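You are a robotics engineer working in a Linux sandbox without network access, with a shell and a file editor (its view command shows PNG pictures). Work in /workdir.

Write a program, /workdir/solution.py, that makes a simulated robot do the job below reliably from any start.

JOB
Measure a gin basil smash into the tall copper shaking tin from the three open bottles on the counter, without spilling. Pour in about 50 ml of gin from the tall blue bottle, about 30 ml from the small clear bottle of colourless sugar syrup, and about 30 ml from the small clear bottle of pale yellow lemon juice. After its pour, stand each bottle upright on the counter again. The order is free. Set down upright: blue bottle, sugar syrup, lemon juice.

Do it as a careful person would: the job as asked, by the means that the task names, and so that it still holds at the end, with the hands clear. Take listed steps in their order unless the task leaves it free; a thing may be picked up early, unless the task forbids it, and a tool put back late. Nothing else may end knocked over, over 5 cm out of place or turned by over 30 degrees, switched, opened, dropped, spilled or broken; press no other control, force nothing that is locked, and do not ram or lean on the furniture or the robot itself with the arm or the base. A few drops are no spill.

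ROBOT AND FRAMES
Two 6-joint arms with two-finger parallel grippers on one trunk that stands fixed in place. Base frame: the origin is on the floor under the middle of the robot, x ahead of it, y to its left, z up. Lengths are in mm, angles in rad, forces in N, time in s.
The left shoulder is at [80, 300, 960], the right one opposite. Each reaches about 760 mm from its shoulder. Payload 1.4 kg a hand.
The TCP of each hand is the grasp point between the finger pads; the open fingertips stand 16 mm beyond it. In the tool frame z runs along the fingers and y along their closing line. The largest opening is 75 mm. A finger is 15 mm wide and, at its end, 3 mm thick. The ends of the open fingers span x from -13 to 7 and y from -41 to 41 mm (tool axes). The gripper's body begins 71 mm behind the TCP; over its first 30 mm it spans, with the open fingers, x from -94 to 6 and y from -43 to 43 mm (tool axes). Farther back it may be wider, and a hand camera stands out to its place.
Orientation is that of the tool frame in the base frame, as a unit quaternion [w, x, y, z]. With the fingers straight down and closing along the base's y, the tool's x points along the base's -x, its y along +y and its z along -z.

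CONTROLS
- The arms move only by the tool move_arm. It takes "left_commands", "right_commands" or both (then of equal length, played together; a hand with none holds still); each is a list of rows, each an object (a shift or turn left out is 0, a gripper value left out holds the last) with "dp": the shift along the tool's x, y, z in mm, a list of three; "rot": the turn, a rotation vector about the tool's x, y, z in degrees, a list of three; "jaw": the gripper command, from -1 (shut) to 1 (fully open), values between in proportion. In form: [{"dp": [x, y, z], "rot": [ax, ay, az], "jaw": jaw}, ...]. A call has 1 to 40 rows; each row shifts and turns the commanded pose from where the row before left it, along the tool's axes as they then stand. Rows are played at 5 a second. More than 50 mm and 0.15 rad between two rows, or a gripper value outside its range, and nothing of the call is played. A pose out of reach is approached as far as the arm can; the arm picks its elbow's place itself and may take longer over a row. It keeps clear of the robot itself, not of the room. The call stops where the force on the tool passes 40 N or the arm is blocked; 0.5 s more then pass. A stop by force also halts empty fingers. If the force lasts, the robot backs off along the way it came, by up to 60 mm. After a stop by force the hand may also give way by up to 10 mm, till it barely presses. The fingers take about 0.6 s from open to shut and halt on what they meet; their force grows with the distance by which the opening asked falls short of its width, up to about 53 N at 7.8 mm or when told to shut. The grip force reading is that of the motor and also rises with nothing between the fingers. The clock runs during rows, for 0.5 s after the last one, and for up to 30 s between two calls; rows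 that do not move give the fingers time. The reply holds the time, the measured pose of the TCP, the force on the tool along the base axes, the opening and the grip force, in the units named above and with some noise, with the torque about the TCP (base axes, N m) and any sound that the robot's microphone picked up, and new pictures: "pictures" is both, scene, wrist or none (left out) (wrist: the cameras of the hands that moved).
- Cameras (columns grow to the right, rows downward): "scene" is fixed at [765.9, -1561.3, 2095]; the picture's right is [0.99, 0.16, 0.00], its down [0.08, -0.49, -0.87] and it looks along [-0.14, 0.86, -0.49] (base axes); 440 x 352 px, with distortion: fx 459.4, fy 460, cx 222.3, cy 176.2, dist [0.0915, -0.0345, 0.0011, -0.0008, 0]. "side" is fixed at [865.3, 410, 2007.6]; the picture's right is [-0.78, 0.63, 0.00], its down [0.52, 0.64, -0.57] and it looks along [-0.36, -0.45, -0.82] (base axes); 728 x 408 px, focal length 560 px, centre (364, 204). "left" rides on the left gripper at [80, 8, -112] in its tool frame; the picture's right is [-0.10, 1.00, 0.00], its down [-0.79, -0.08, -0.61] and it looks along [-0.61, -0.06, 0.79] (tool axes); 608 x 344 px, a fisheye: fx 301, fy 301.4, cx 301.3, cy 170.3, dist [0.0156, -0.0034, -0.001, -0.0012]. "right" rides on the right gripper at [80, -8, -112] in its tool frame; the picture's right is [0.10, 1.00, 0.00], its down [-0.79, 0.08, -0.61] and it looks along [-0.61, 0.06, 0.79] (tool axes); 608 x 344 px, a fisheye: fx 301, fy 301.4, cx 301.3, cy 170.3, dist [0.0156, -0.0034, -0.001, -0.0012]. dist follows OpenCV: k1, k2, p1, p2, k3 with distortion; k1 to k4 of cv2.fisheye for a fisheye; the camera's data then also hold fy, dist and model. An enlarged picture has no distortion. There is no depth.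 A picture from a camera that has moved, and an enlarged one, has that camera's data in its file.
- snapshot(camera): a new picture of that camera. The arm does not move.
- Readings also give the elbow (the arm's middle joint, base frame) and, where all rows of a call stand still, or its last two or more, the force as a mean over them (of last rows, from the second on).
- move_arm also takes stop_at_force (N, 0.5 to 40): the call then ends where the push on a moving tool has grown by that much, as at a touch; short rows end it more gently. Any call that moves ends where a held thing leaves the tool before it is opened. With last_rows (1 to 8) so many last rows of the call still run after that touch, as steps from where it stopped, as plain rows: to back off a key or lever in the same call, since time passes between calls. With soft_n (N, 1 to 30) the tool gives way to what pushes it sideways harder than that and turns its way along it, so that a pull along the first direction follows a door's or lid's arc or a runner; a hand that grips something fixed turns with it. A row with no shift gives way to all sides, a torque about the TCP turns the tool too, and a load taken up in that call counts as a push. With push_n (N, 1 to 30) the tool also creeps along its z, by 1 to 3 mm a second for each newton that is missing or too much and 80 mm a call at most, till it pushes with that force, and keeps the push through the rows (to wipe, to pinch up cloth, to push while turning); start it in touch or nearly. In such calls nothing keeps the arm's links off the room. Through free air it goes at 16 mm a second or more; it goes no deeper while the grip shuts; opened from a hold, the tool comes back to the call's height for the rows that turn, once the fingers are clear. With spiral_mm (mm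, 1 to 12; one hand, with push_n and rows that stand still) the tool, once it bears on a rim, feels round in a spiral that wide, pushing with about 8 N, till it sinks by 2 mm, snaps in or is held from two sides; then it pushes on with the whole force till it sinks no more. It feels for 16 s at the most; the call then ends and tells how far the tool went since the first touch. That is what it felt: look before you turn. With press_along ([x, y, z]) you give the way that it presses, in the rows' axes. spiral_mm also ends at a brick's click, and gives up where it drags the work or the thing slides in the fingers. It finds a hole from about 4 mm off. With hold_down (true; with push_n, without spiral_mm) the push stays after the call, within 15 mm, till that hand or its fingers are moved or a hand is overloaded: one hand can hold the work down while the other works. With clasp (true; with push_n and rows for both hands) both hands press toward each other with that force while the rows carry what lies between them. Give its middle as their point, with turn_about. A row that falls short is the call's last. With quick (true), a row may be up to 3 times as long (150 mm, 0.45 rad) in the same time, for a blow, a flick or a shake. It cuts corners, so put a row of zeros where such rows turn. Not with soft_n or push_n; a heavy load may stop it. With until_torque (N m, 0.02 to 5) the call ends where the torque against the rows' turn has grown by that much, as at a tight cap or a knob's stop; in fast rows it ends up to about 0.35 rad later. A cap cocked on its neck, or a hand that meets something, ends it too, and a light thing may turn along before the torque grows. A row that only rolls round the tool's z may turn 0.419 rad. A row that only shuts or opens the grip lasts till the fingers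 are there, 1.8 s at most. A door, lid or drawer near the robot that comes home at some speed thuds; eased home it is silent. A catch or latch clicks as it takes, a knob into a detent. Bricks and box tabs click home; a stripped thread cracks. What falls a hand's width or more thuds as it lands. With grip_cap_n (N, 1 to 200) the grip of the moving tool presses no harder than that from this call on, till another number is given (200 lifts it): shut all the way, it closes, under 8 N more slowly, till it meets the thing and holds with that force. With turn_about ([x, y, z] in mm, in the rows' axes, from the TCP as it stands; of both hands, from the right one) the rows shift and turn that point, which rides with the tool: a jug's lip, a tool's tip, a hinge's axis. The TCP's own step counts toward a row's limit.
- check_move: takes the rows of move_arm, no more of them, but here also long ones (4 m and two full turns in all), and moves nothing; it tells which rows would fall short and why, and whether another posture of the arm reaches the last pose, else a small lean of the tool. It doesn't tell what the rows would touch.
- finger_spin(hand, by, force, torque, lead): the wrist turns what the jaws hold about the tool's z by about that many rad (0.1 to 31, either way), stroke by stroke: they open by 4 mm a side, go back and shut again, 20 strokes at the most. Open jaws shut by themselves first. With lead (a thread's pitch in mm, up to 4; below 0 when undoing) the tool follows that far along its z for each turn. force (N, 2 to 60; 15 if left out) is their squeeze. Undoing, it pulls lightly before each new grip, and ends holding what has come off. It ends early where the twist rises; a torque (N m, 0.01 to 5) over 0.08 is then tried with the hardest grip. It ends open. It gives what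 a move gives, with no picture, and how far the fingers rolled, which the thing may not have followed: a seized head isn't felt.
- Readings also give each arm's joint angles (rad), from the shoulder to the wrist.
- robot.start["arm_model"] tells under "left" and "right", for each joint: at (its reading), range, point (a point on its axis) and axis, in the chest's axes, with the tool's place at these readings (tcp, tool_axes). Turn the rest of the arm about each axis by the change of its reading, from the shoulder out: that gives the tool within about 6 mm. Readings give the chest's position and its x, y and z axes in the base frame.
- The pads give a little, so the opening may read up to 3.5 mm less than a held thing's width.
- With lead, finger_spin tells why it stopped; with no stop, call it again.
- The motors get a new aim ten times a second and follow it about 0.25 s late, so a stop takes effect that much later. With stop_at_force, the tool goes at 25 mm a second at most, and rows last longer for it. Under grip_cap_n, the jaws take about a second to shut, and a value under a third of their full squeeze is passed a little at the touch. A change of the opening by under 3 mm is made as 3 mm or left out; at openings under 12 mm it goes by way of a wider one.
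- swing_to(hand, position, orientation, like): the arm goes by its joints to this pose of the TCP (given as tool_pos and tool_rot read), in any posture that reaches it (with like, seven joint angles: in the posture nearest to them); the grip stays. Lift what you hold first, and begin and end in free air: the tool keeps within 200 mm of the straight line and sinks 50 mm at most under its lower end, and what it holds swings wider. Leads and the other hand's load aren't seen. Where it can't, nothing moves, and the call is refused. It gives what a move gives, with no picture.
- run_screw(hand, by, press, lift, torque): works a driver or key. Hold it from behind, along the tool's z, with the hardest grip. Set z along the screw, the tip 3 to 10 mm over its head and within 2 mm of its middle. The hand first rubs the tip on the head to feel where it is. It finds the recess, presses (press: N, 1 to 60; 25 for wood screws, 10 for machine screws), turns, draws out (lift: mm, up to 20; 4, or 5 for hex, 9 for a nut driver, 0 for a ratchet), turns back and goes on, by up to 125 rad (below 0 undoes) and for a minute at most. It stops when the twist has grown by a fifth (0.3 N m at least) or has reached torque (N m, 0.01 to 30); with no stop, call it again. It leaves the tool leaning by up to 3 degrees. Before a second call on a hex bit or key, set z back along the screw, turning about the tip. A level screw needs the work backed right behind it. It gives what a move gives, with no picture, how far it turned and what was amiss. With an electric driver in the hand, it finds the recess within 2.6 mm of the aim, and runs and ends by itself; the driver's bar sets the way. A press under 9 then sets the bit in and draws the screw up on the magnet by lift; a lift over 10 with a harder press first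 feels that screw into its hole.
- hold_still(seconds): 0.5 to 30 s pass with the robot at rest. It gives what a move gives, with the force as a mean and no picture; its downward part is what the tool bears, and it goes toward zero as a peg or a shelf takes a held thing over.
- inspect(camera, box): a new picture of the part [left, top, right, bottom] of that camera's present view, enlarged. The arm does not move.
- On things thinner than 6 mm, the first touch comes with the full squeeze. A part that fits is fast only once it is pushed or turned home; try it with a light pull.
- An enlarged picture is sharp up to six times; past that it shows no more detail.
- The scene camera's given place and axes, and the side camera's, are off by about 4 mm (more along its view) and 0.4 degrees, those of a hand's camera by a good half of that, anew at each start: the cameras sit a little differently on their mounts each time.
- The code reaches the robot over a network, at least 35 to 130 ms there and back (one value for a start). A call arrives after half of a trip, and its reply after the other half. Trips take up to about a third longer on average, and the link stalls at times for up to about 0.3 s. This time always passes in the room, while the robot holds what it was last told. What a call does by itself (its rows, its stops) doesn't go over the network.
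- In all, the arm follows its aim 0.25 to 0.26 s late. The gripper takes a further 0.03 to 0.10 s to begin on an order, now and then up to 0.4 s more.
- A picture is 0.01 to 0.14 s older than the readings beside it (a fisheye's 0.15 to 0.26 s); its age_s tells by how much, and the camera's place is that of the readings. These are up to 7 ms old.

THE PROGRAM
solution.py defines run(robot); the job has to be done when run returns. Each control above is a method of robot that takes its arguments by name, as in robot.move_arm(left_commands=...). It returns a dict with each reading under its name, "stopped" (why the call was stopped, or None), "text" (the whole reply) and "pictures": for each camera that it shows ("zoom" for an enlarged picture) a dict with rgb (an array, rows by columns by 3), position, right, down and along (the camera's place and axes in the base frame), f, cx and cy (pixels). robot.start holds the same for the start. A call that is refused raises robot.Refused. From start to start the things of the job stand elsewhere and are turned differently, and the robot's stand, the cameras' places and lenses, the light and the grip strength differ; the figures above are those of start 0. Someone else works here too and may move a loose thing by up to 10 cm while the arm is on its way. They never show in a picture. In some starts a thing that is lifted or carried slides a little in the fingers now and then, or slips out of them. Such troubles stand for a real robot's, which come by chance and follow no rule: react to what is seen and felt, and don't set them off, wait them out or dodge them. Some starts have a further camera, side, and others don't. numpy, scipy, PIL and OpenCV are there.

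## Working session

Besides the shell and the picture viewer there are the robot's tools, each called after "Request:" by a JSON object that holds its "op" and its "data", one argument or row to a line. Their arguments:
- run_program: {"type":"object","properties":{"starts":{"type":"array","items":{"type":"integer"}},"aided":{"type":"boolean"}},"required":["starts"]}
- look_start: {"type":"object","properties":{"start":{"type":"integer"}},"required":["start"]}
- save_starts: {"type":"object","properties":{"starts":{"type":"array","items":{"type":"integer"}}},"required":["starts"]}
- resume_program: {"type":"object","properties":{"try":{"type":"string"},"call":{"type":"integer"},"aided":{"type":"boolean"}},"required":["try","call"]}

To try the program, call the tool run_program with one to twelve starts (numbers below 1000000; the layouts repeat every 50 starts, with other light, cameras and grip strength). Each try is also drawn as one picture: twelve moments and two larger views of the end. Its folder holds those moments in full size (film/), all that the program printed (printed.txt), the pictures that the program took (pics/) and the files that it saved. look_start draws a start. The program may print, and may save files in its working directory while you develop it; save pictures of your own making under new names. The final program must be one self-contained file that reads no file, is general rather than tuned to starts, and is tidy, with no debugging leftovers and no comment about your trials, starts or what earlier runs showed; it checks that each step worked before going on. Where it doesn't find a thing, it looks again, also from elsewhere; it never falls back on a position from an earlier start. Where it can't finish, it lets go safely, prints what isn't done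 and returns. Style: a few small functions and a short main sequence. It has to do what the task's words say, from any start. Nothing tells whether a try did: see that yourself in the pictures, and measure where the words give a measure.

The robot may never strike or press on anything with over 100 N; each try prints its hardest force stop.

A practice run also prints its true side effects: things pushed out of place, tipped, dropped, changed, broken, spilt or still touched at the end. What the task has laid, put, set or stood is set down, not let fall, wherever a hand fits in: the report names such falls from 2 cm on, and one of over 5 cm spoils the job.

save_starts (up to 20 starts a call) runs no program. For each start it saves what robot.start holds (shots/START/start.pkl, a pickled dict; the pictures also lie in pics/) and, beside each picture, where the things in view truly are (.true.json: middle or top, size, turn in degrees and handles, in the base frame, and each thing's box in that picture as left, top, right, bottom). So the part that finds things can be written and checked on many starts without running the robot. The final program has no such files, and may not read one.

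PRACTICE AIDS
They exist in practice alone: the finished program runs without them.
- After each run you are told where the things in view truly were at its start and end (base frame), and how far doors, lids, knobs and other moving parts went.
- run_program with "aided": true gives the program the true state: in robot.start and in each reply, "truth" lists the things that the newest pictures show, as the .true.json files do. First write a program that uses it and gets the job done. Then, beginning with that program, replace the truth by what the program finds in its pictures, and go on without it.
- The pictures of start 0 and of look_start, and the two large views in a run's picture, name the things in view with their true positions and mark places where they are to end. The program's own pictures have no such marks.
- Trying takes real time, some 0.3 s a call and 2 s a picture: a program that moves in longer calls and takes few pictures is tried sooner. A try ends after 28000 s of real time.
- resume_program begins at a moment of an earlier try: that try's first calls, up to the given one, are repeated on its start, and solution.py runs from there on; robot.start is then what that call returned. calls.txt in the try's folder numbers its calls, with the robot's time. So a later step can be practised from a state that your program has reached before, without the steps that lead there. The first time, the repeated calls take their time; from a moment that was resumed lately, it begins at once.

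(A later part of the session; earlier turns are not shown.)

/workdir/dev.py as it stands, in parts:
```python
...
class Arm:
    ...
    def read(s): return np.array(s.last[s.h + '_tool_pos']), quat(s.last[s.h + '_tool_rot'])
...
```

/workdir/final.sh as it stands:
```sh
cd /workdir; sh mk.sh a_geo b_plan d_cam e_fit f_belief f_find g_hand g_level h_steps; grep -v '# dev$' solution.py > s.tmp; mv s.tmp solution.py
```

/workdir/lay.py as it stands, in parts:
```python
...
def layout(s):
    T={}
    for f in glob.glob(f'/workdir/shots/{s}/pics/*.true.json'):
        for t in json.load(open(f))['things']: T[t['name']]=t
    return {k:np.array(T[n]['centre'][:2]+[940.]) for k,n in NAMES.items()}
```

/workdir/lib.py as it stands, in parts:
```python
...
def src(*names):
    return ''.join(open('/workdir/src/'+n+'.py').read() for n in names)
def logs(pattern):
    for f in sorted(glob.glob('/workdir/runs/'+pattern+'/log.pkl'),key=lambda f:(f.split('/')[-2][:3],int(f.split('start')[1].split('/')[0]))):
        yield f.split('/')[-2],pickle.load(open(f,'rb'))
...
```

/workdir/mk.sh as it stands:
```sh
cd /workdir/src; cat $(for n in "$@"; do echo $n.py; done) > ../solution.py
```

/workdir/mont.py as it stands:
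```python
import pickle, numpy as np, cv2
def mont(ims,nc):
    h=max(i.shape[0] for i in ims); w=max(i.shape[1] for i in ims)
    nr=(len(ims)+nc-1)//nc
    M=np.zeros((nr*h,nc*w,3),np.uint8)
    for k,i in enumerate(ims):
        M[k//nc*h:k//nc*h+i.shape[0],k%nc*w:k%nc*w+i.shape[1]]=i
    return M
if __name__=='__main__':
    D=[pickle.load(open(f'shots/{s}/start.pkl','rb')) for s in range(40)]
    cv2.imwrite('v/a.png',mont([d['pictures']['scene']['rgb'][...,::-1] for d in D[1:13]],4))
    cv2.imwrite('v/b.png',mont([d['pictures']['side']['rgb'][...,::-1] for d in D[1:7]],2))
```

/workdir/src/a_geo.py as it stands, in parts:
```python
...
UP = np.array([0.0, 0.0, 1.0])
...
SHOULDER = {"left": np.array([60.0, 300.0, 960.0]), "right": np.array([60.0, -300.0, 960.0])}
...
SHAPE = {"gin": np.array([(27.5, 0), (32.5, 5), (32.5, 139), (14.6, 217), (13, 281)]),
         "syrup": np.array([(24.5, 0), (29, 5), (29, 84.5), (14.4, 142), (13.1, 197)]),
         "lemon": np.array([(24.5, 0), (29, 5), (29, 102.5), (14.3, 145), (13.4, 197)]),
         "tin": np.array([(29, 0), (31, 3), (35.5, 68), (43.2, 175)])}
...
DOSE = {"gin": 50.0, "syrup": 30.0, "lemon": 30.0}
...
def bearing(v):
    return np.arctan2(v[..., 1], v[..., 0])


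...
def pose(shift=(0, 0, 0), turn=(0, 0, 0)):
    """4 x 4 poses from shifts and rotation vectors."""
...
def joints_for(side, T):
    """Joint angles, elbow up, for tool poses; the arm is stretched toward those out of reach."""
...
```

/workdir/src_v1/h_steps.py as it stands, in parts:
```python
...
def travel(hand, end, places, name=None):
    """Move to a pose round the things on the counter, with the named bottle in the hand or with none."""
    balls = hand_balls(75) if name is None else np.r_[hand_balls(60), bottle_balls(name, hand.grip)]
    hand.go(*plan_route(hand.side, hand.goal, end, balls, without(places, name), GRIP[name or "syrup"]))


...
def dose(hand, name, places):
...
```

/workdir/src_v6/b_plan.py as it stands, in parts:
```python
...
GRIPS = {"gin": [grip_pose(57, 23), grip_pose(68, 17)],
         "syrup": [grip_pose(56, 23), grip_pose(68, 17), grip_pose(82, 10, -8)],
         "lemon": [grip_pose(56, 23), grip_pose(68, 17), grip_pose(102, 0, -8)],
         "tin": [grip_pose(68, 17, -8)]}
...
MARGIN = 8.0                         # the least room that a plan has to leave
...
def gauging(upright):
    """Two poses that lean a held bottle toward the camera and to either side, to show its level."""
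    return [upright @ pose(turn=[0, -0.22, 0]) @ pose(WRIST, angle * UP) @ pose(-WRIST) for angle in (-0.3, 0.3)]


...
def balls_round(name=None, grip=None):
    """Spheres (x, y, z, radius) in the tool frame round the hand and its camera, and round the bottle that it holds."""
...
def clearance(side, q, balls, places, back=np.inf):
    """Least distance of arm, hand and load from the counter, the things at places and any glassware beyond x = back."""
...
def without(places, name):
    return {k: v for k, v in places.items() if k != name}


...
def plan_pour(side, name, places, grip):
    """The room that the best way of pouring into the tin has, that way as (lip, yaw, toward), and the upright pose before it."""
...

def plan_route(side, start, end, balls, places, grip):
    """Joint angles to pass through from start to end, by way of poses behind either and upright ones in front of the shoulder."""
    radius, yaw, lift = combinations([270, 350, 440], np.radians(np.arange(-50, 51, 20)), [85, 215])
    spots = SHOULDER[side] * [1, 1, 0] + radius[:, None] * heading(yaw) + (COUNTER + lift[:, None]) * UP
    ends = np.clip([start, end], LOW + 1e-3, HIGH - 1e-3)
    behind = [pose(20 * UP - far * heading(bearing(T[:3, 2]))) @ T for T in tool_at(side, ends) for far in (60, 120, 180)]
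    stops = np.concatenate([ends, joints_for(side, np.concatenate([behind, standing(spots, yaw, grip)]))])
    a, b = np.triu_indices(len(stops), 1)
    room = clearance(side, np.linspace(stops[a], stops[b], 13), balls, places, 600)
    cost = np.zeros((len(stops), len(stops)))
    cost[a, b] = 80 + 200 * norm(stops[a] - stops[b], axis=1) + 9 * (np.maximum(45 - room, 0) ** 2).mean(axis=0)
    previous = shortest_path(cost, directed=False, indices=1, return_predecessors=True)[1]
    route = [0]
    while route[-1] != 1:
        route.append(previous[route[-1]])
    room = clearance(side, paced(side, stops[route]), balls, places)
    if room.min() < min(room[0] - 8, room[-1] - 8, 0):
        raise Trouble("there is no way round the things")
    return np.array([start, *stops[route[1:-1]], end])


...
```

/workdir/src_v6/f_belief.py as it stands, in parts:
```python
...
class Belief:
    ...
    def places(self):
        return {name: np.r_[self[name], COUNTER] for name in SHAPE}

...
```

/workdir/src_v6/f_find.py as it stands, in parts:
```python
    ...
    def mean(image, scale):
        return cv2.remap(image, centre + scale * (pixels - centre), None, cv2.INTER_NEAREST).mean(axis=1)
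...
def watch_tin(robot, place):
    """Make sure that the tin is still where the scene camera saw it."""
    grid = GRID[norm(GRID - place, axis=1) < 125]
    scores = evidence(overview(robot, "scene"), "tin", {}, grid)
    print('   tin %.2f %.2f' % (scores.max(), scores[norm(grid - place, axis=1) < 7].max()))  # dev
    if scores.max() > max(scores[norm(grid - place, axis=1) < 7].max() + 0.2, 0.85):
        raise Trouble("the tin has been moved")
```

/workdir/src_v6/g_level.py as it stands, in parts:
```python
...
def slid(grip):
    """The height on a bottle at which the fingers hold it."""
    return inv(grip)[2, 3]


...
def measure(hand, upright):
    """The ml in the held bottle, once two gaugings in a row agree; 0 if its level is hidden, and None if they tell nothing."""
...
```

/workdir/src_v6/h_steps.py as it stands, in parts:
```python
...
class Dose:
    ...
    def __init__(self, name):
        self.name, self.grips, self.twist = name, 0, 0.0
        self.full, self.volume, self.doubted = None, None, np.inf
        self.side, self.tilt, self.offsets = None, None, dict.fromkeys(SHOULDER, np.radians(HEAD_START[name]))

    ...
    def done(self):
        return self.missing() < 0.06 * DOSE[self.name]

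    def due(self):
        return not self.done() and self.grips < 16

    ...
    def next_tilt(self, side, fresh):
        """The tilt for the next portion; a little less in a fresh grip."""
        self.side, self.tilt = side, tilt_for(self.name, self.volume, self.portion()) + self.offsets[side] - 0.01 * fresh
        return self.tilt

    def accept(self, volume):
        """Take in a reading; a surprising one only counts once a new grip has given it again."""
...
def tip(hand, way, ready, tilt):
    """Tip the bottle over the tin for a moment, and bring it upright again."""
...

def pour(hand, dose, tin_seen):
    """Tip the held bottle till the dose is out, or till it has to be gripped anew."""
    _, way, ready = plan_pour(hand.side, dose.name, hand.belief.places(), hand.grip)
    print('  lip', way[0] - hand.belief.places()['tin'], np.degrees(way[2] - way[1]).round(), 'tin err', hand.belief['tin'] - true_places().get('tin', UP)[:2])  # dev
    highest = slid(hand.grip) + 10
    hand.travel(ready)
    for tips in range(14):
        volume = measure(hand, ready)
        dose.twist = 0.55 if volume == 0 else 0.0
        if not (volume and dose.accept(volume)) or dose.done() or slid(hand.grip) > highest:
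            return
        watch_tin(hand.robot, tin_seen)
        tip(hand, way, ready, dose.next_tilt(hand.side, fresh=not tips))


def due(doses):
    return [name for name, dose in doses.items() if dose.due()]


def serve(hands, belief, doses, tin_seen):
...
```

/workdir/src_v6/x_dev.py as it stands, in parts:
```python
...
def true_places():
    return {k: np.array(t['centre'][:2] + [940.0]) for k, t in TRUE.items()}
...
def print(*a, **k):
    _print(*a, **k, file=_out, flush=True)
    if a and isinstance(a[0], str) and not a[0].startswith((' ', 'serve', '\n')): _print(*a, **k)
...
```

View /workdir/v/a.png

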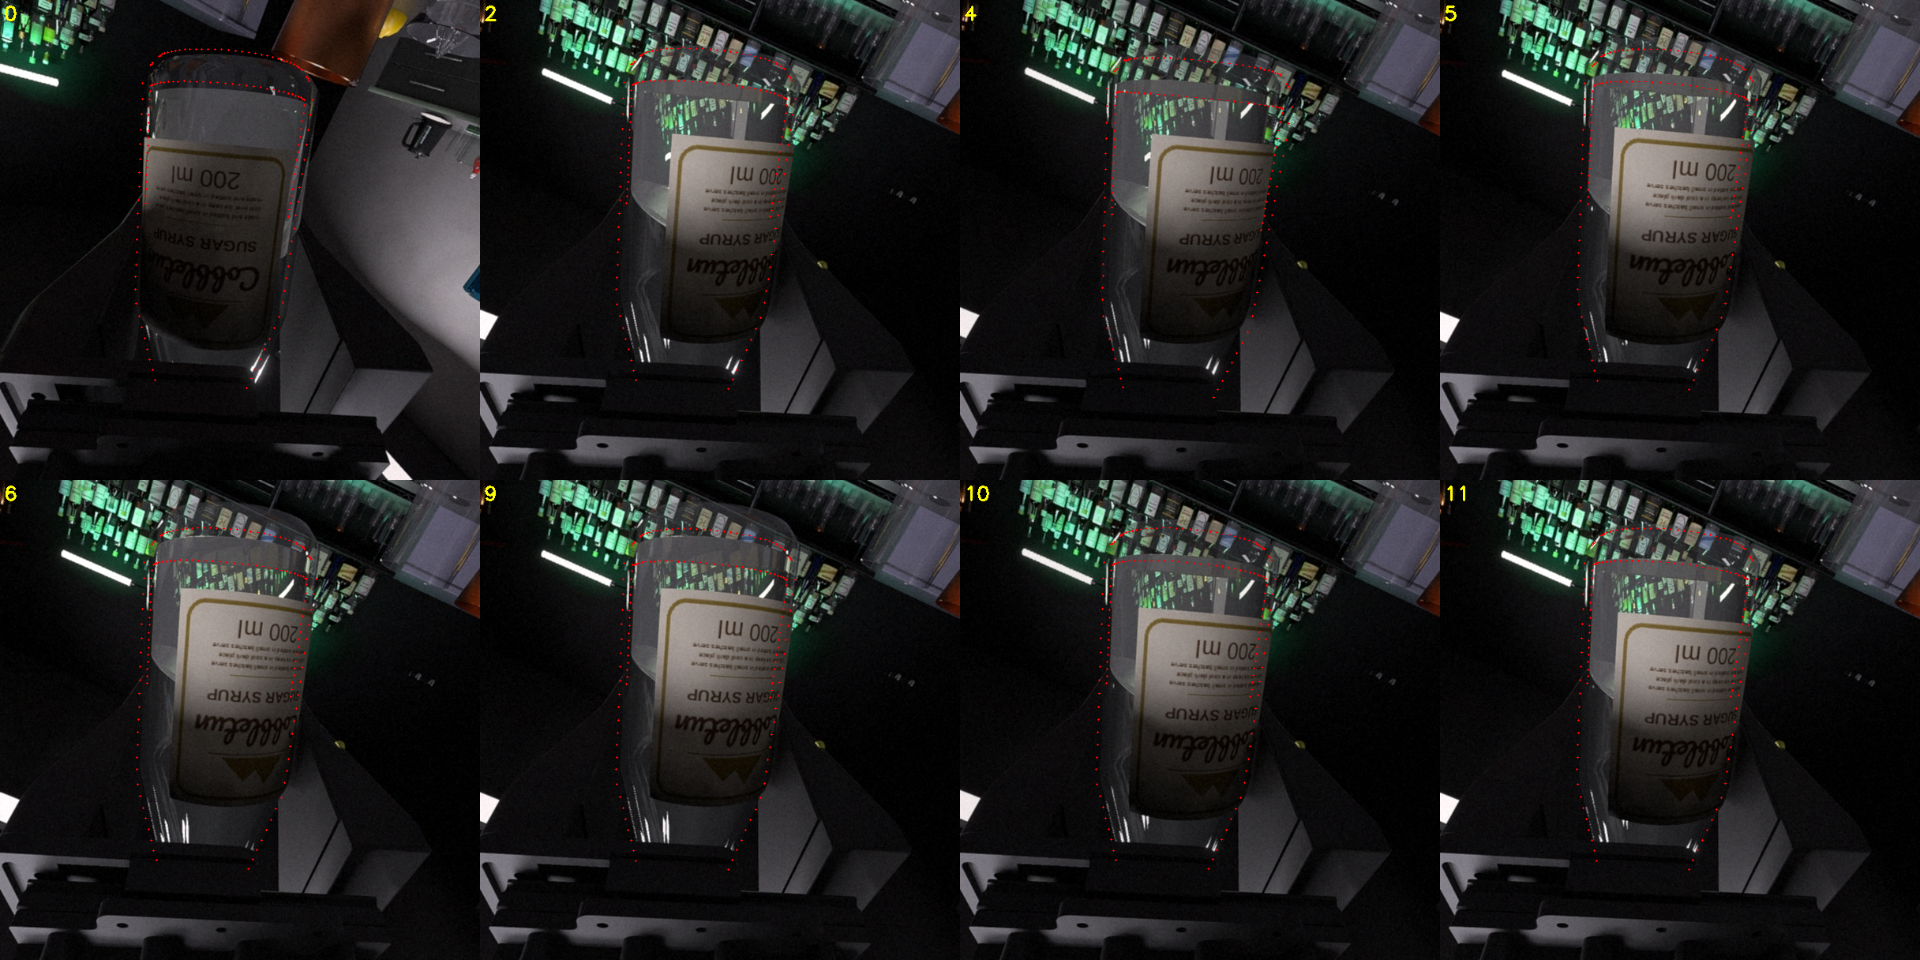

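```bash
cd /workdir; sed -i "/keepE.append/d; /gaugings.pkl/d" t70.py; rm -f gaugings.pkl; free -m | head -2; time timeout 200 python t70.py
```

```text
               total        used        free      shared  buff/cache   available
Mem:            3984         282        3782          13          87        3701
1202
('053_start74', 'gin', 'right', 'unseen') [ 1. 74. 71. -5. 67. -2.]
('053_start74', 'syrup', 'right', 'unseen') [-1. 76. 39. -2. 33. -0.]
('053_start74', 'syrup', 'left', 'unseen') [13. 63.  6.  0. -0. -2.]
('053_start75', 'syrup', 'right', 'unseen') [-4. 79. 33. -5. 29. -3.]
('053_start81', 'gin', 'left', 'unseen') [  9.  77. -34.  -4. -37.  -6.]
('053_start81', 'gin', 'right', 'unseen') [ 2. 72. 32.  0. 24.  3.]
('054_start87', 'syrup', 'right', 'unseen') [-11.  82.  37.  -9.  35.  -7.]
('054_start87', 'syrup', 'right', 'unseen') [-8. 77. 38. -5. 34. -2.]
('054_start87', 'syrup', 'right', 'unseen') [-9. 80. 37. -5. 34. -3.]
('054_start89', 'lemon', 'left', 'unseen') [ -0.  74. -29.  -2. -34.  -4.]
('054_start106', 'syrup', 'right', 'unseen') [  2.  78.  -7.  -7. -11.  -4.]
('054_start106', 'lemon', 'right', 'unseen') [ 0. 75. 59. -2. 53.  1.]
real	0m5.032s
user	0m1.231s
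sys	0m2.298s
```

View /workdir/v/a.png

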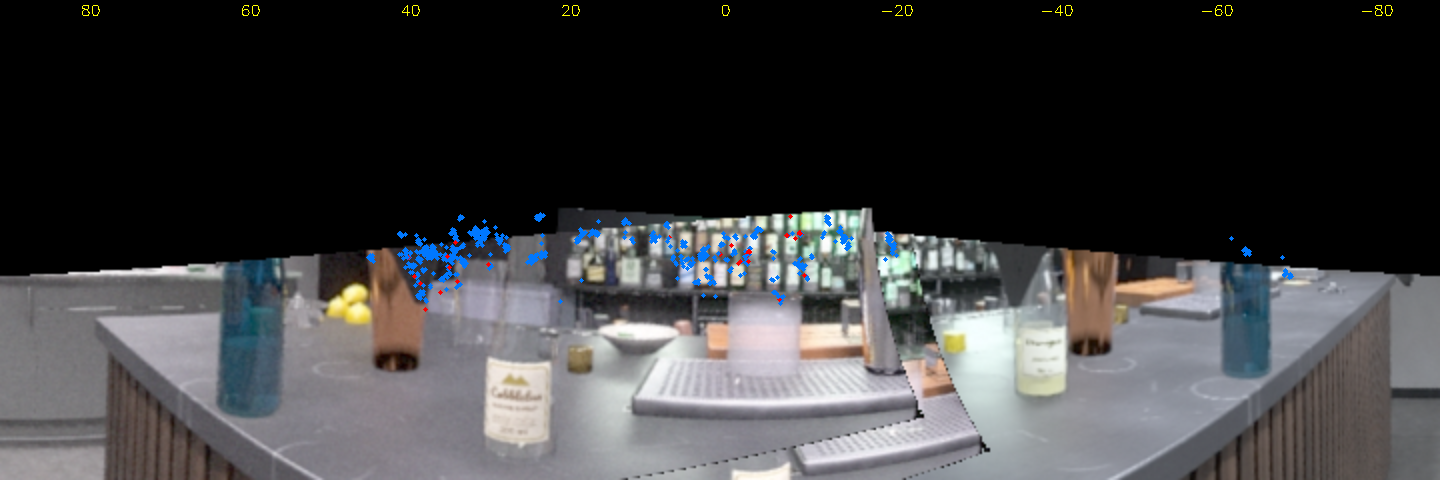

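```bash
cd /workdir; cat > t71.py <<'EOF'
from lib import *
import re
exec(src('a_geo','b_plan','d_cam','e_fit','g_level'))
R=[]
for run,L in logs('05[2345]*'):
    txt=open(f'runs/{run}/dev.txt').read()
    sc=[(float(a),float(b)) for a,b in re.findall(r'level [\d.]+ score ([\d.]+)/([\d.]+)',txt)]; k=0; prev=None
    for e in L:
        if e['tag']=='tip': prev=None
        if e['tag']=='level':
            tz=np.mean([float(SHAPE[e['name']][-1,1]/2-(inv(t['tool']@e['grip'])@(t['centre']+[1]))[2]) for t in e['truths'] if 'centre' in t] or [np.nan])
            b=np.degrees(bearing(e['truths'][0]['tool'][:3,2]))
            same=prev is not None and prev[0]==e['name'] and e['t']-prev[3]<20
            R.append((e['name'],b,sc[k][0],sc[k][0]/sc[k][1],e['level']-prev[1] if same else np.nan,tz-prev[2] if same else np.nan,inv(e['grip'])[0,3],run)); k+=1
            prev=(e['name'],e['level'],tz,e['t'])
for n in DOSE:
    A=np.array([r[1:7] for r in R if r[0]==n],float)
    for lo,hi in [(-90,-55),(-55,-36),(-36,-20),(-20,0),(0,22),(22,45),(45,90)]:
        a=A[(A[:,0]>=lo)&(A[:,0]<hi)]
        if len(a): d=np.abs(a[:,3]); d=d[d==d]; print(n,(lo,hi),len(a),'score %.2f ratio %.2f p10 %.2f'%(np.median(a[:,1]),np.median(a[:,2]),np.percentile(a[:,2],10)),'dlevel med %.2f p90 %.2f >1.4: %.0f%%'%(np.median(d),np.percentile(d,90),100*np.mean(d>1.4)),'x sd %.1f'%a[:,5].std())
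EOF
time python t71.py
```

```text
gin (-90, -55) 76 score 2.85 ratio 3.23 p10 2.53 dlevel med 0.20 p90 0.46 >1.4: 0% x sd 2.2
gin (-36, -20) 79 score 3.71 ratio 4.59 p10 3.42 dlevel med 0.20 p90 0.62 >1.4: 0% x sd 4.5
gin (0, 22) 36 score 4.98 ratio 6.45 p10 4.50 dlevel med 0.20 p90 0.80 >1.4: 0% x sd 1.9
gin (22, 45) 122 score 5.13 ratio 6.76 p10 4.24 dlevel med 0.20 p90 0.96 >1.4: 6% x sd 3.7
gin (45, 90) 145 score 3.72 ratio 4.32 p10 2.53 dlevel med 0.40 p90 1.00 >1.4: 7% x sd 2.1
syrup (-90, -55) 10 score 4.75 ratio 3.46 p10 2.51 dlevel med 0.00 p90 0.56 >1.4: 0% x sd 0.5
syrup (-20, 0) 131 score 4.59 ratio 3.88 p10 2.42 dlevel med 0.30 p90 0.90 >1.4: 6% x sd 5.2
syrup (0, 22) 80 score 4.50 ratio 3.49 p10 2.06 dlevel med 0.20 p90 1.20 >1.4: 5% x sd 2.3
syrup (22, 45) 190 score 4.05 ratio 3.61 p10 1.69 dlevel med 0.20 p90 0.90 >1.4: 5% x sd 5.0
lemon (-90, -55) 22 score 2.97 ratio 3.71 p10 2.62 dlevel med 0.20 p90 0.60 >1.4: 0% x sd 0.2
lemon (-55, -36) 20 score 2.30 ratio 2.19 p10 1.59 dlevel med 0.60 p90 0.98 >1.4: 0% x sd 1.0
lemon (-36, -20) 193 score 3.25 ratio 3.75 p10 1.60 dlevel med 0.20 p90 0.80 >1.4: 5% x sd 1.7
lemon (-20, 0) 52 score 2.84 ratio 3.55 p10 1.85 dlevel med 0.20 p90 1.00 >1.4: 4% x sd 1.5
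lemon (0, 22) 108 score 3.81 ratio 4.54 p10 1.36 dlevel med 0.20 p90 0.60 >1.4: 7% x sd 2.3
lemon (45, 90) 50 score 3.12 ratio 3.67 p10 2.14 dlevel med 0.20 p90 1.48 >1.4: 11% x sd 3.6
real	0m3.259s
user	0m0.858s
sys	0m1.513s
```

```bash
cd /workdir; python - <<'EOF'
p='/workdir/src/b_plan.py'; s=open(p).read()
new='''def facing_elsewhere(side, name, places, grip, ready):
    """The pose ready with the hand turned round the bottle to its arm's other side, if there is room for that."""
    turn = 2 * (bearing((ready @ grip)[:3, 3] - SHOULDER[side]) - bearing(ready[:3, 2]))
    upright = ready @ grip @ pose(turn=turn * UP) @ inv(grip)
    path = np.linspace(joints_for(side, np.array(gauging(ready))), joints_for(side, np.array(gauging(upright))), 6)
    room = clearance(side, path, balls_round(name, grip), without(places, name), places["tin"][0] + 50).min()
    return upright if room > MARGIN else ready


def plan_route('''
s=s.replace('def plan_route(',new,1); open(p,'w').write(s)
p='/workdir/src/h_steps.py'; s=open(p).read()
s=s.replace('''        self.name, self.grips, self.twist = name, 0, 0.0
''','''        self.name, self.grips, self.twist, self.misses = name, 0, 0.0, 0
        self.misses = MISSES[name]  # dev
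''')
old=s[s.index('def pour(hand'):s.index('def due(doses')]
new='''def pour(hand, dose, tin_seen):
    """Tip the held bottle till the dose is out, or till it has to be gripped anew.
    After two misses in a row, its level is read against another background."""
    setting = hand.side, dose.name, hand.belief.places(), hand.grip
    _, way, ready = plan_pour(*setting)
    upright = facing_elsewhere(*setting, ready) if dose.misses // 2 % 2 else ready
    print('  lip', way[0] - hand.belief.places()['tin'], np.degrees(way[2] - way[1]).round(), 'tin err', hand.belief['tin'] - true_places().get('tin', UP)[:2], 'misses', dose.misses, np.degrees([bearing(ready[:3, 2]), bearing(upright[:3, 2])]))  # dev
    highest = slid(hand.grip) + 10
    hand.travel(upright)
    for tips in range(14):
        volume = measure(hand, upright)
        dose.twist, dose.misses = 0.55 * (volume == 0), dose.misses // 2 * 2 if volume else dose.misses + 1
        if not (volume and dose.accept(volume)) or dose.done() or slid(hand.grip) > highest:
            return
        watch_tin(hand.robot, tin_seen)
        tip(hand, way, ready, dose.next_tilt(hand.side, fresh=not tips))


'''
s=s.replace(old,new); open(p,'w').write(s)
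p='/workdir/src/x_dev.py'; s=open(p).read()
s+="MISSES = dict(gin=2, syrup=2, lemon=2)\n"; open(p,'w').write(s)
EOF
cat > t72.py <<'EOF'
from t65 import *
from lay import *
def one(s):
    P=layout(s); o=[]
    for n in DOSE:
        for side in SHOULDER:
            g=GRIPS[n][0]; r,w,ready=plan_pour(side,n,P,g)
            if r>MARGIN:
                u=facing_elsewhere(side,n,P,g,ready); o.append((np.degrees(bearing(ready[:3,2])),np.degrees(bearing(u[:3,2])),norm((u@g-ready@g)[:3,3])))
    return o
with Pool(2) as p: A=np.array(sum(p.map(one,range(40)),[]))
print(len(A),'same',np.sum(A[:,0]==A[:,1])); print(A[::12].round(0).T)
EOF
time python t72.py; sh dev.sh; python -c "import solution"
```

```text
196 same 4
[[-27.  69.  29. -69. -27. -61. -10.  23.  64. -66.  67. -31. -32.  23. -70.  64.  13.]
 [-67.  29.  69. -29.  13. -21.  31.  63.  24. -26.  27.   9.   8.  63. -30.  24. -27.]
 [  0.   0.   0.   0.   0.   0.   0.   0.   0.   0.   0.   0.   0.   0.   0.   0.   0.]]
real	0m12.359s
user	0m20.303s
sys	0m1.372s
```

Request:
{"op": "run_program", "data": {
  "starts": [88,111],
  "aided": true
}}

```text
start 88: the program ran to its end; ended at 1811 s after 772 calls; force stops 0; side effects: none; picture: runs/056_start88/film.png
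truly, at the start (base frame, mm): gin bottle middle [409.0, -74.0, 1080.0], turned -111.0 degrees; copper tin middle [655.0, -52.0, 1028.0], turned -72.0 degrees; mixing counter top [740.0, -600.0, 940.0], turned -90.0 degrees; sugar syrup bottle middle [502.0, -306.0, 1038.0], turned -76.0 degrees; lemon juice bottle middle [554.0, 130.0, 1038.0], turned -121.0 degrees; lemon juicer middle [740.0, 280.0, 973.0], turned -90.0 degrees
truly, at the end (base frame, mm): gin bottle middle [435.0, -7.0, 1080.0], turned -121.0 degrees; copper tin middle [655.0, -52.0, 1028.0], turned -72.0 degrees; mixing counter top [740.0, -600.0, 940.0], turned -90.0 degrees; sugar syrup bottle middle [504.0, -316.0, 1038.0], turned -173.0 degrees; lemon juice bottle middle [438.0, -169.0, 1038.0], turned -140.0 degrees
truly, parts that move: top counter drawer slides from 0 (shut) to 400 (open) mm: 0 at the start, 0 to 0 on the way, 0 at the end
gin: 47 of 50 ml poured 
syrup: 29 of 30 ml poured 
lemon: 30 of 30 ml poured

start 111: the program ran to its end; ended at 1026 s after 437 calls; force stops 0; side effects: none; picture: runs/056_start111/film.png
truly, at the start (base frame, mm): gin bottle middle [436.0, -9.0, 1080.0], turned -103.0 degrees; copper tin middle [591.0, 21.0, 1028.0], turned -91.0 degrees; mixing counter top [690.0, -500.0, 940.0], turned -90.0 degrees; sugar syrup bottle middle [494.0, -117.0, 1038.0], turned -57.0 degrees; lemon juice bottle middle [474.0, 210.0, 1038.0], turned 16.0 degrees; lemon juicer middle [690.0, 380.0, 973.0], turned -90.0 degrees; double rocks glass middle [650.0, -410.0, 1014.0], turned -90.0 degrees; spring strainer middle [450.0, -852.0, 950.0], turned -90.0 degrees; drip grate top [668.0, -485.0, 962.0], turned -90.0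 degrees
truly, at the end (base frame, mm): gin bottle middle [432.0, -8.0, 1080.0], turned -104.0 degrees; copper tin middle [591.0, 21.0, 1028.0], turned -91.0 degrees; mixing counter top [690.0, -500.0, 940.0], turned -90.0 degrees; sugar syrup bottle middle [524.0, -169.0, 1038.0], turned -122.0 degrees; lemon juice bottle middle [473.0, 209.0, 1038.0], turned 12.0 degrees; double rocks glass middle [650.0, -410.0, 1014.0], turned -90.0 degrees; lemon juicer middle [690.0, 380.0, 973.0], turned -90.0 degrees; drip grate top [668.0, -485.0, 962.0], turned -90.0 degrees
gin: 52 of 50 ml poured 
syrup: 29 of 30 ml poured 
lemon: 29 of 30 ml poured
```

```bash
cd /workdir; for s in 88 111; do echo == $s; grep "^serve\|lip\|level\|unseen\|TIP\|DOUBT\|note\|Trouble\|LONG\|cpu" runs/056_start$s/dev.txt | sed 's/seen 1 //; s/tin err.*misses/misses/' | cut -c1-105 | awk '/^serve/{print} /lip/{print} /level/{printf " L%s(%s)", $2,$4} /unseen/{printf " UNSEEN"} /TIP/{print "  -> got",$NF} /DOUBT|note|Trouble|LONG|cpu/{print}'; done; ls -la --time-style=full-iso runs/056_start88 runs/056_start111 runs/055_start1{08,09,10}| grep "calls\|film.png"
```

```text
== 88
serve gin right 18 57 t 25.4 yaw 0.57
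  lip [-12.2  10.3 220. ] -90.0 misses 2 [64.6 24.5]
 L72.2(3.80/0.55) L73.6(5.50/0.53) L73.8(5.56/0.55) L73.4(5.24/0.59) L73.4(5.09/0.59)  -> got 0.8
 L68.8(5.09/0.55) L69.0(4.83/0.55)  -> got 12.5
 UNSEENserve gin right 18 57 t 245.1 yaw 0.64
  lip [-12.2  10.3 220. ] -90.0 misses 3 [64.6 24.5]
 L66.0(4.06/0.63) L66.6(4.80/0.73)  -> got 7.2
 L60.6(4.92/0.66) L60.8(4.67/0.62)  -> got 15.5
 L60.0(4.69/0.58) L65.0(2.41/2.08) L59.6(4.87/0.69) L59.4(4.74/0.53)  -> got 3.3
 L58.2(5.00/0.80) L58.2(5.06/0.59)  -> got 3.6
 L57.2(5.27/0.73) L60.8(3.43/2.33) L57.2(5.50/0.67) L57.2(5.49/0.60)  -> got 2.8
serve gin right 18 57 t 533.7 yaw 0.65
  lip [-12.2  10.3 220. ] -90.0 misses 2 [64.6 24.5]
 L57.0(4.37/0.70) L57.2(3.48/0.71) L57.2(3.67/0.53) L63.6(2.87/2.65) L57.2(6.23/0.65) L57.2(3.49/0.60)  -> got -0.3
serve gin right 18 57 t 674.0 yaw 0.65
  lip [-12.2  10.3 220. ] -90.0 misses 2 [64.6 24.5]
 L61.2(2.52/2.10) L57.4(4.93/0.59) L57.2(4.39/0.69) L56.8(5.46/0.73) L56.6(5.17/0.81)  -> got 1.7
serve syrup right 19 56 t 799.2 yaw -0.01
  lip [  6.2 -14.8 257. ] 90.0 misses 2 [ 29.2 -10.9]
 L76.6(1.01/0.98) UNSEENserve syrup right 19 56 t 862.2 yaw -0.00
  lip [  6.2 -14.8 257. ] 90.0 misses 3 [ 29.1 -11. ]
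 UNSEENserve syrup right 19 56 t 918.9 yaw -0.03
  lip [  6.2 -14.8 257. ] 90.0 misses 4 [29.1 29.1]
 L50.2(1.49/0.88) L50.6(1.44/0.93)serve lemon right 19 56 t 995.5 yaw 0.11
  lip [  1.3 -15.9 257. ] 90.0 misses 2 [-11.5  28.6]
 L63.0(1.42/0.74) L63.2(1.84/0.73) L60.4(2.14/0.76) L60.2(2.06/0.70)  -> got 6.2
 L56.4(1.76/0.81) L60.0(1.12/0.98) L58.2(1.57/0.79) L55.4(1.17/0.83)serve syrup right 19 56 t 1182.9 yaw 0.50
  lip [  6.2 -14.8 257. ] 90.0 misses 5 [29.1 29.1]
 L51.0(1.97/0.86) L51.0(1.91/0.93) L45.8(1.76/0.79) L45.4(1.94/0.89)  -> got 11.9
 L42.2(2.51/0.92) L42.0(1.75/0.91)  -> got 7.7
 L39.0(1.65/1.02) L38.8(2.00/0.98)  -> got 7.1
 L39.6(1.49/0.90) L39.4(1.36/0.84)serve lemon right 19 56 t 1412.7 yaw 0.23
  lip [  1.3 -15.9 257. ] 90.0 misses 3 [-11.5  28.6]
 L55.8(1.55/0.85) L55.8(1.35/1.00)  -> got 9.9
 L55.4(1.04/0.81) L55.6(1.13/0.78)serve lemon right 19 56 t 1531.6 yaw 0.86
  lip [  1.3 -15.9 257. ] 90.0 misses 3 [-11.5  28.6]
 L54.6(5.07/0.70) L55.0(4.40/0.69)  -> got 2.2
 L53.8(4.66/0.75) L53.2(4.22/0.65)  -> got 2.9
 L52.2(2.59/0.71) L53.0(3.57/0.72)  -> got 2.0
 L49.4(3.70/0.93) L49.4(2.16/2.16)  -> got 7.1
serve syrup right 18 56 t 1710.1 yaw 0.49
  lip [ -1.2 -16.  257. ] 90.0 misses 5 [-11.2 -11.2]
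 L38.4(6.62/1.58) L38.2(6.07/1.50)  -> got 1.3
 L37.8(6.06/1.46) L37.6(5.27/1.64)  -> got 1.3
 cpu 708.558876119
== 111
serve gin right 18 57 t 26.2 yaw 0.66
  lip [-13.6   8.4 220. ] -90.0 misses 2 [74.  33.9]
 L87.4(5.23/0.86) L89.0(5.75/0.75) L89.0(5.25/0.64) L87.6(5.60/0.73) L88.4(4.25/0.67)  -> got 2.8
 L82.4(5.17/0.75) L82.6(4.54/0.91)  -> got 15.2
 L78.0(5.86/0.76) L78.2(4.79/0.62)  -> got 12.2
 L75.2(4.55/0.62) L75.0(5.35/0.62)  -> got 8.3
 L72.0(6.19/0.70) L72.6(4.95/0.68)  -> got 7.8
 L70.6(6.06/0.71) L70.2(5.70/0.75)  -> got 5.3
serve lemon left 19 56 t 13.7 yaw -0.21
  lip [  7.3  14.2 257. ] -90.0 misses 2 [-32.8   7.3]
 L53.2(3.50/0.80) L53.2(3.62/0.73) L47.4(2.95/0.76) L47.4(3.49/0.71)  -> got 12.8
 L42.2(2.84/0.72) L42.2(3.69/0.81)  -> got 11.5
 L41.6(2.60/0.67) L41.6(2.90/0.61)  -> got 1.3
 L40.6(2.88/0.67) L40.4(3.40/0.72)  -> got 2.4
 L39.8(3.94/0.66) L40.0(2.53/0.62)  -> got 1.3
serve syrup right 19 56 t 386.5 yaw 0.40
  lip [  8.4 -13.6 257. ] 90.0 misses 2 [37.6 -2.5]
 L39.4(0.99/0.94) UNSEENserve syrup right 19 56 t 709.8 yaw 0.41
  lip [  8.4 -13.6 257. ] 90.0 misses 3 [37.5 -2.6]
 UNSEENserve syrup right 19 56 t 764.3 yaw 0.42
  lip [  8.3 -13.6 257. ] 90.0 misses 4 [37.5 37.5]
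 L103.2(0.95/0.91) L53.4(0.95/0.91)serve syrup right 19 56 t 839.1 yaw 0.80
  lip [  8.3 -13.6 257. ] 90.0 misses 5 [37.5 37.5]
 L57.2(2.76/1.06) L57.0(2.84/0.99) L49.8(2.77/1.02) L49.8(2.67/1.01)  -> got 16.1
 L47.2(2.96/1.06) L47.2(3.20/1.06)  -> got 5.7
 L43.8(2.71/1.45) L43.8(2.65/1.50)  -> got 7.5
 cpu 385.811335483
-rw-r--r--   1 agent agent     7075 1970-01-01 00:00:00.000000000 +0000 calls.txt
-rw-r--r--   1 agent agent  1131001 1970-01-01 00:00:00.000000000 +0000 film.png
-rw-r--r--   1 agent agent      7966 1970-01-01 00:00:00.000000000 +0000 calls.txt
-rw-r--r--   1 agent agent   1187037 1970-01-01 00:00:00.000000000 +0000 film.png
-rw-r--r--   1 agent agent     7696 1970-01-01 00:00:00.000000000 +0000 calls.txt
-rw-r--r--   1 agent agent  1250391 1970-01-01 00:00:00.000000000 +0000 film.png
-rw-r--r--   1 agent agent      9123 1970-01-01 00:00:00.000000000 +0000 calls.txt
-rw-r--r--   1 agent agent   1234149 1970-01-01 00:00:00.000000000 +0000 film.png
-rw-r--r--   1 agent agent     16572 1970-01-01 00:00:00.000000000 +0000 calls.txt
-rw-r--r--   1 agent agent   1047968 1970-01-01 00:00:00.000000000 +0000 film.png
```

```bash
cd /workdir; sh final.sh; python unused.py; python -c "import solution"; grep -n "MISSES\|# dev\|LOG\|TRUE\|note(" solution.py; cp solution.py final_v7.py; rm -rf src_v7; cp -r src src_v7; md5sum solution.py
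```

```text
unused defs ['run']
unused names ['PARTS', '_']
undefined []
unused attrs set()
1117 lines; longest 150
93e03a1306be3ed200c0f3c6de4578d9  solution.py
```

Request:
{"op": "run_program", "data": {
  "starts": [40,41,42,43,44,45,46,47,48,49],
  "aided": false
}}

```text
start 40: the program ran to its end; ended at 1253 s after 504 calls; force stops 0; side effects: none; picture: runs/057_start40/film.png
truly, at the start (base frame, mm): gin bottle middle [498.0, 28.0, 1080.0], turned 73.0 degrees; copper tin middle [537.0, -97.0, 1028.0], turned -6.0 degrees; sugar syrup bottle middle [663.0, -87.0, 1038.0], turned 175.0 degrees; lemon juice bottle middle [736.0, 43.0, 1038.0], turned -70.0 degrees; lemon juicer middle [740.0, 330.0, 973.0], turned -90.0 degrees
truly, at the end (base frame, mm): gin bottle middle [436.0, -11.0, 1080.0], turned 62.0 degrees; copper tin middle [537.0, -97.0, 1028.0], turned -6.0 degrees; mixing counter top [740.0, -550.0, 940.0], turned -90.0 degrees; sugar syrup bottle middle [534.0, -241.0, 1038.0], turned 117.0 degrees; lemon juice bottle middle [516.0, 139.0, 1038.0], turned 166.0 degrees; double rocks glass middle [700.0, -460.0, 1014.0], turned -90.0 degrees
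gin: 50 of 50 ml poured 
syrup: 30 of 30 ml poured 
lemon: 34 of 30 ml poured

start 41: the program ran to its end; ended at 847 s after 353 calls; force stops 0; side effects: none; picture: runs/057_start41/film.png
truly, at the start (base frame, mm): gin bottle middle [509.0, -101.0, 1080.0], turned 122.0 degrees; copper tin middle [671.0, -50.0, 1028.0], turned -8.0 degrees; sugar syrup bottle middle [485.0, -209.0, 1038.0], turned 77.0 degrees; lemon juice bottle middle [676.0, 161.0, 1038.0], turned 14.0 degrees; lemon juicer middle [740.0, 330.0, 973.0], turned -90.0 degrees
truly, at the end (base frame, mm): gin bottle middle [519.0, -88.0, 1080.0], turned 141.0 degrees; copper tin middle [671.0, -50.0, 1028.0], turned -8.0 degrees; sugar syrup bottle middle [482.0, -210.0, 1038.0], turned 77.0 degrees; lemon juice bottle middle [673.0, 159.0, 1038.0], turned 12.0 degrees; double rocks glass middle [700.0, -460.0, 1014.0], turned -90.0 degrees
truly, parts that move: top counter drawer slides from 0 (shut) to 400 (open) mm: 0 at the start, 0 to 0 on the way, 0 at the end
gin: 52 of 50 ml poured 
syrup: 30 of 30 ml poured 
lemon: 28 of 30 ml poured

start 42: the program ran to its end; ended at 868 s after 349 calls; force stops 0; side effects: none; picture: runs/057_start42/film.png
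truly, at the start (base frame, mm): gin bottle middle [454.0, 13.0, 1080.0], turned 123.0 degrees; copper tin middle [670.0, -48.0, 1028.0], turned -103.0 degrees; mixing counter top [740.0, -500.0, 940.0], turned -90.0 degrees; sugar syrup bottle middle [589.0, -194.0, 1038.0], turned 130.0 degrees; lemon juice bottle middle [620.0, 130.0, 1038.0], turned -73.0 degrees; lemon juicer middle [740.0, 380.0, 973.0], turned -90.0 degrees
truly, at the end (base frame, mm): gin bottle middle [441.0, -15.0, 1080.0], turned 122.0 degrees; copper tin middle [670.0, -48.0, 1028.0], turned -103.0 degrees; mixing counter top [740.0, -500.0, 940.0], turned -90.0 degrees; sugar syrup bottle middle [583.0, -192.0, 1038.0], turned 128.0 degrees; lemon juice bottle middle [614.0, 129.0, 1038.0], turned -75.0 degrees; double rocks glass middle [700.0, -410.0, 1014.0], turned -90.0 degrees
gin: 48 of 50 ml poured 
syrup: 30 of 30 ml poured 
lemon: 32 of 30 ml poured

start 43: the program ran to its end; ended at 1515 s after 617 calls; force stops 0; side effects: none; picture: runs/057_start43/film.png
truly, at the start (base frame, mm): gin bottle middle [422.0, -56.0, 1080.0], turned -76.0 degrees; copper tin middle [631.0, -99.0, 1028.0], turned -51.0 degrees; mixing counter top [740.0, -550.0, 940.0], turned -90.0 degrees; sugar syrup bottle middle [675.0, -238.0, 1038.0], turned -166.0 degrees; lemon juice bottle middle [548.0, 18.0, 1038.0], turned 104.0 degrees; lemon juicer middle [740.0, 330.0, 973.0], turned -90.0 degrees
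truly, at the end (base frame, mm): gin bottle middle [417.0, -56.0, 1080.0], turned -84.0 degrees; copper tin middle [631.0, -99.0, 1028.0], turned -51.0 degrees; mixing counter top [740.0, -550.0, 940.0], turned -90.0 degrees; sugar syrup bottle middle [670.0, -236.0, 1038.0], turned -154.0 degrees; lemon juice bottle middle [555.0, 71.0, 1038.0], turned 107.0 degrees
gin: 48 of 50 ml poured 
syrup: 31 of 30 ml poured 
lemon: 30 of 30 ml poured

start 44: the program ran to its end; ended at 1686 s after 741 calls; force stops 0; side effects: none; picture: runs/057_start44/film.png
truly, at the start (base frame, mm): gin bottle middle [420.0, -31.0, 1080.0], turned 9.0 degrees; copper tin middle [590.0, 6.0, 1028.0], turned 138.0 degrees; mixing counter top [740.0, -500.0, 940.0], turned -90.0 degrees; sugar syrup bottle middle [663.0, -183.0, 1038.0], turned -73.0 degrees; lemon juice bottle middle [537.0, 194.0, 1038.0], turned 152.0 degrees
truly, at the end (base frame, mm): gin bottle middle [417.0, -30.0, 1080.0], turned 12.0 degrees; copper tin middle [590.0, 6.0, 1028.0], turned 138.0 degrees; mixing counter top [740.0, -500.0, 940.0], turned -90.0 degrees; sugar syrup bottle middle [489.0, -226.0, 1038.0], turned -156.0 degrees; lemon juice bottle middle [536.0, 198.0, 1038.0], turned 151.0 degrees; double rocks glass middle [700.0, -410.0, 1014.0], turned -90.0 degrees
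gin: 47 of 50 ml poured 
syrup: 29 of 30 ml poured 
lemon: 31 of 30 ml poured

start 45: the program ran to its end; ended at 902 s after 371 calls; force stops 0; side effects: none; picture: runs/057_start45/film.png
truly, at the start (base frame, mm): gin bottle middle [462.0, 53.0, 1080.0], turned -98.0 degrees; copper tin middle [640.0, 58.0, 1028.0], turned 5.0 degrees; sugar syrup bottle middle [641.0, -178.0, 1038.0], turned 107.0 degrees; lemon juice bottle middle [736.0, 167.0, 1038.0], turned -100.0 degrees; lemon juicer middle [740.0, 380.0, 973.0], turned -90.0 degrees
truly, at the end (base frame, mm): gin bottle middle [460.0, 51.0, 1080.0], turned -97.0 degrees; copper tin middle [640.0, 58.0, 1028.0], turned 5.0 degrees; mixing counter top [740.0, -500.0, 940.0], turned -90.0 degrees; sugar syrup bottle middle [635.0, -178.0, 1038.0], turned 108.0 degrees; lemon juice bottle middle [523.0, 210.0, 1038.0], turned 154.0 degrees; double rocks glass middle [700.0, -410.0, 1014.0], turned -90.0 degrees
gin: 52 of 50 ml poured 
syrup: 30 of 30 ml poured 
lemon: 30 of 30 ml poured

start 46: the program ran to its end; ended at 1036 s after 424 calls; force stops 0; side effects: none; picture: runs/057_start46/film.png
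truly, at the start (base frame, mm): gin bottle middle [464.0, 28.0, 1080.0], turned -69.0 degrees; copper tin middle [602.0, 42.0, 1028.0], turned -156.0 degrees; mixing counter top [740.0, -500.0, 940.0], turned -90.0 degrees; sugar syrup bottle middle [593.0, -142.0, 1038.0], turned -50.0 degrees; lemon juice bottle middle [568.0, 231.0, 1038.0], turned -152.0 degrees; lemon juicer middle [740.0, 380.0, 973.0], turned -90.0 degrees
truly, at the end (base frame, mm): gin bottle middle [456.0, 19.0, 1080.0], turned 176.0 degrees; copper tin middle [602.0, 42.0, 1028.0], turned -156.0 degrees; mixing counter top [740.0, -500.0, 940.0], turned -90.0 degrees; sugar syrup bottle middle [527.0, -165.0, 1038.0], turned -109.0 degrees; lemon juice bottle middle [564.0, 229.0, 1038.0], turned -154.0 degrees; double rocks glass middle [700.0, -410.0, 1014.0], turned -90.0 degrees
gin: 50 of 50 ml poured 
syrup: 32 of 30 ml poured 
lemon: 29 of 30 ml poured

start 47: the program ran to its end; ended at 1505 s after 608 calls; force stops 0; side effects: none; picture: runs/057_start47/film.png
truly, at the start (base frame, mm): gin bottle middle [485.0, -148.0, 1080.0], turned 49.0 degrees; copper tin middle [528.0, 77.0, 1028.0], turned -17.0 degrees; sugar syrup bottle middle [666.0, -78.0, 1038.0], turned 157.0 degrees; lemon juice bottle middle [628.0, 108.0, 1038.0], turned -100.0 degrees; lemon juicer middle [740.0, 380.0, 973.0], turned -90.0 degrees
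truly, at the end (base frame, mm): gin bottle middle [439.0, -83.0, 1080.0], turned 51.0 degrees; copper tin middle [526.0, 76.0, 1028.0], turned 90.0 degrees; sugar syrup bottle middle [675.0, -76.0, 1038.0], turned 150.0 degrees; lemon juice bottle middle [451.0, -252.0, 1038.0], turned -57.0 degrees; double rocks glass middle [700.0, -410.0, 1014.0], turned -90.0 degrees
Trouble: no hand gets at the lemon
Trouble: the fingers closed on nothing
gin: 49 of 50 ml poured 
syrup: 28 of 30 ml poured 
lemon: 30 of 30 ml poured

start 48: the program ran to its end; ended at 814 s after 333 calls; force stops 0; side effects: none; picture: runs/057_start48/film.png
truly, at the start (base frame, mm): gin bottle middle [466.0, -111.0, 1080.0], turned 90.0 degrees; copper tin middle [665.0, -55.0, 1028.0], turned -80.0 degrees; mixing counter top [690.0, -500.0, 940.0], turned -90.0 degrees; sugar syrup bottle middle [556.0, -32.0, 1038.0], turned 54.0 degrees; lemon juice bottle middle [619.0, 136.0, 1038.0], turned -62.0 degrees; lemon juicer middle [690.0, 380.0, 973.0], turned -90.0 degrees; double rocks glass middle [650.0, -410.0, 1014.0], turned -90.0 degrees; spring strainer middle [450.0, -852.0, 950.0], turned -90.0 degrees; drip grate top [668.0, -485.0, 962.0], turned -90.0 degrees
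truly, at the end (base frame, mm): gin bottle middle [443.0, -245.0, 1080.0], turned 87.0 degrees; copper tin middle [665.0, -55.0, 1028.0], turned -80.0 degrees; mixing counter top [690.0, -500.0, 940.0], turned -90.0 degrees; sugar syrup bottle middle [522.0, -19.0, 1038.0], turned 56.0 degrees; lemon juice bottle middle [612.0, 134.0, 1038.0], turned -63.0 degrees; double rocks glass middle [650.0, -410.0, 1014.0], turned -90.0 degrees; lemon juicer middle [690.0, 380.0, 973.0], turned -90.0 degrees; drip grate top [668.0, -485.0, 962.0], turned -90.0 degrees
gin: 51 of 50 ml poured 
syrup: 30 of 30 ml poured 
lemon: 28 of 30 ml poured

start 49: the program ran to its end; ended at 1642 s after 670 calls; force stops 0; side effects: none; picture: runs/057_start49/film.png
truly, at the start (base frame, mm): gin bottle middle [427.0, 38.0, 1080.0], turned -165.0 degrees; copper tin middle [644.0, 53.0, 1028.0], turned -17.0 degrees; mixing counter top [740.0, -500.0, 940.0], turned -90.0 degrees; sugar syrup bottle middle [639.0, -98.0, 1038.0], turned 34.0 degrees; lemon juice bottle middle [712.0, 215.0, 1038.0], turned -132.0 degrees; lemon juicer middle [740.0, 380.0, 973.0], turned -90.0 degrees
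truly, at the end (base frame, mm): gin bottle middle [402.0, 52.0, 1080.0], turned -148.0 degrees; copper tin middle [644.0, 53.0, 1028.0], turned -17.0 degrees; mixing counter top [740.0, -500.0, 940.0], turned -90.0 degrees; sugar syrup bottle middle [516.0, -89.0, 1038.0], turned 70.0 degrees; lemon juice bottle middle [725.0, 206.0, 1038.0], turned -165.0 degrees; double rocks glass middle [700.0, -410.0, 1014.0], turned -90.0 degrees
gin: 52 of 50 ml poured 
syrup: 32 of 30 ml poured 
lemon: 29 of 30 ml poured
```

```bash
cd /workdir; md5sum solution.py final_v7.py; ls runs/057_start47 runs/057_start47/film; ls runs/057_start47/pics | wc -l; ls runs/057_start47/pics | head -20; cat runs/057_start47/calls.txt | head -30; grep -c "" runs/057_start47/calls.txt; cut -d' ' -f3- runs/057_start4*/calls.txt | sort | uniq -c | sort -rn | head
```

```text
93e03a1306be3ed200c0f3c6de4578d9  solution.py
93e03a1306be3ed200c0f3c6de4578d9  final_v7.py
runs/057_start47:
calls.txt
film
film.png
pics
printed.txt
solution.py

runs/057_start47/film:
00_0s.png
01_66s.png
02_91s.png
03_137s.png
04_241s.png
05_343s.png
06_442s.png
07_623s.png
08_864s.png
09_1154s.png
10_1285s.png
11_1505s.png
354
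000_left.json
000_left.png
000_right.json
000_right.png
000_scene.json
000_scene.png
000_side.json
000_side.png
007_left.json
007_left.png
010_left.json
010_left.png
017_right.json
017_right.png
020_right.json
020_right.png
023_zoom.json
023_zoom.png
024_zoom.json
024_zoom.png
1 0.8 s swing_to
2 1.6 s swing_to
3 3.4 s move_arm
4 7.0 s move_arm
5 8.1 s hold_still
6 8.2 s snapshot
7 10.8 s move_arm
8 11.8 s hold_still
9 11.9 s snapshot
10 13.8 s move_arm
11 15.5 s move_arm
12 19.3 s move_arm
13 20.4 s hold_still
14 20.5 s snapshot
15 23.2 s move_arm
16 24.3 s hold_still
17 24.4 s snapshot
18 26.4 s move_arm
19 26.5 s inspect
20 26.6 s inspect
21 59.9 s move_arm
22 61.0 s hold_still
23 61.1 s inspect
24 64.7 s move_arm
25 65.7 s move_arm
26 66.7 s hold_still
27 66.8 s inspect
28 70.3 s move_arm
29 71.3 s move_arm
30 72.3 s move_arm
608
   1342 s inspect
   1216 s move_arm
   1214 s hold_still
   1142 s swing_to
     56 s snapshot
```

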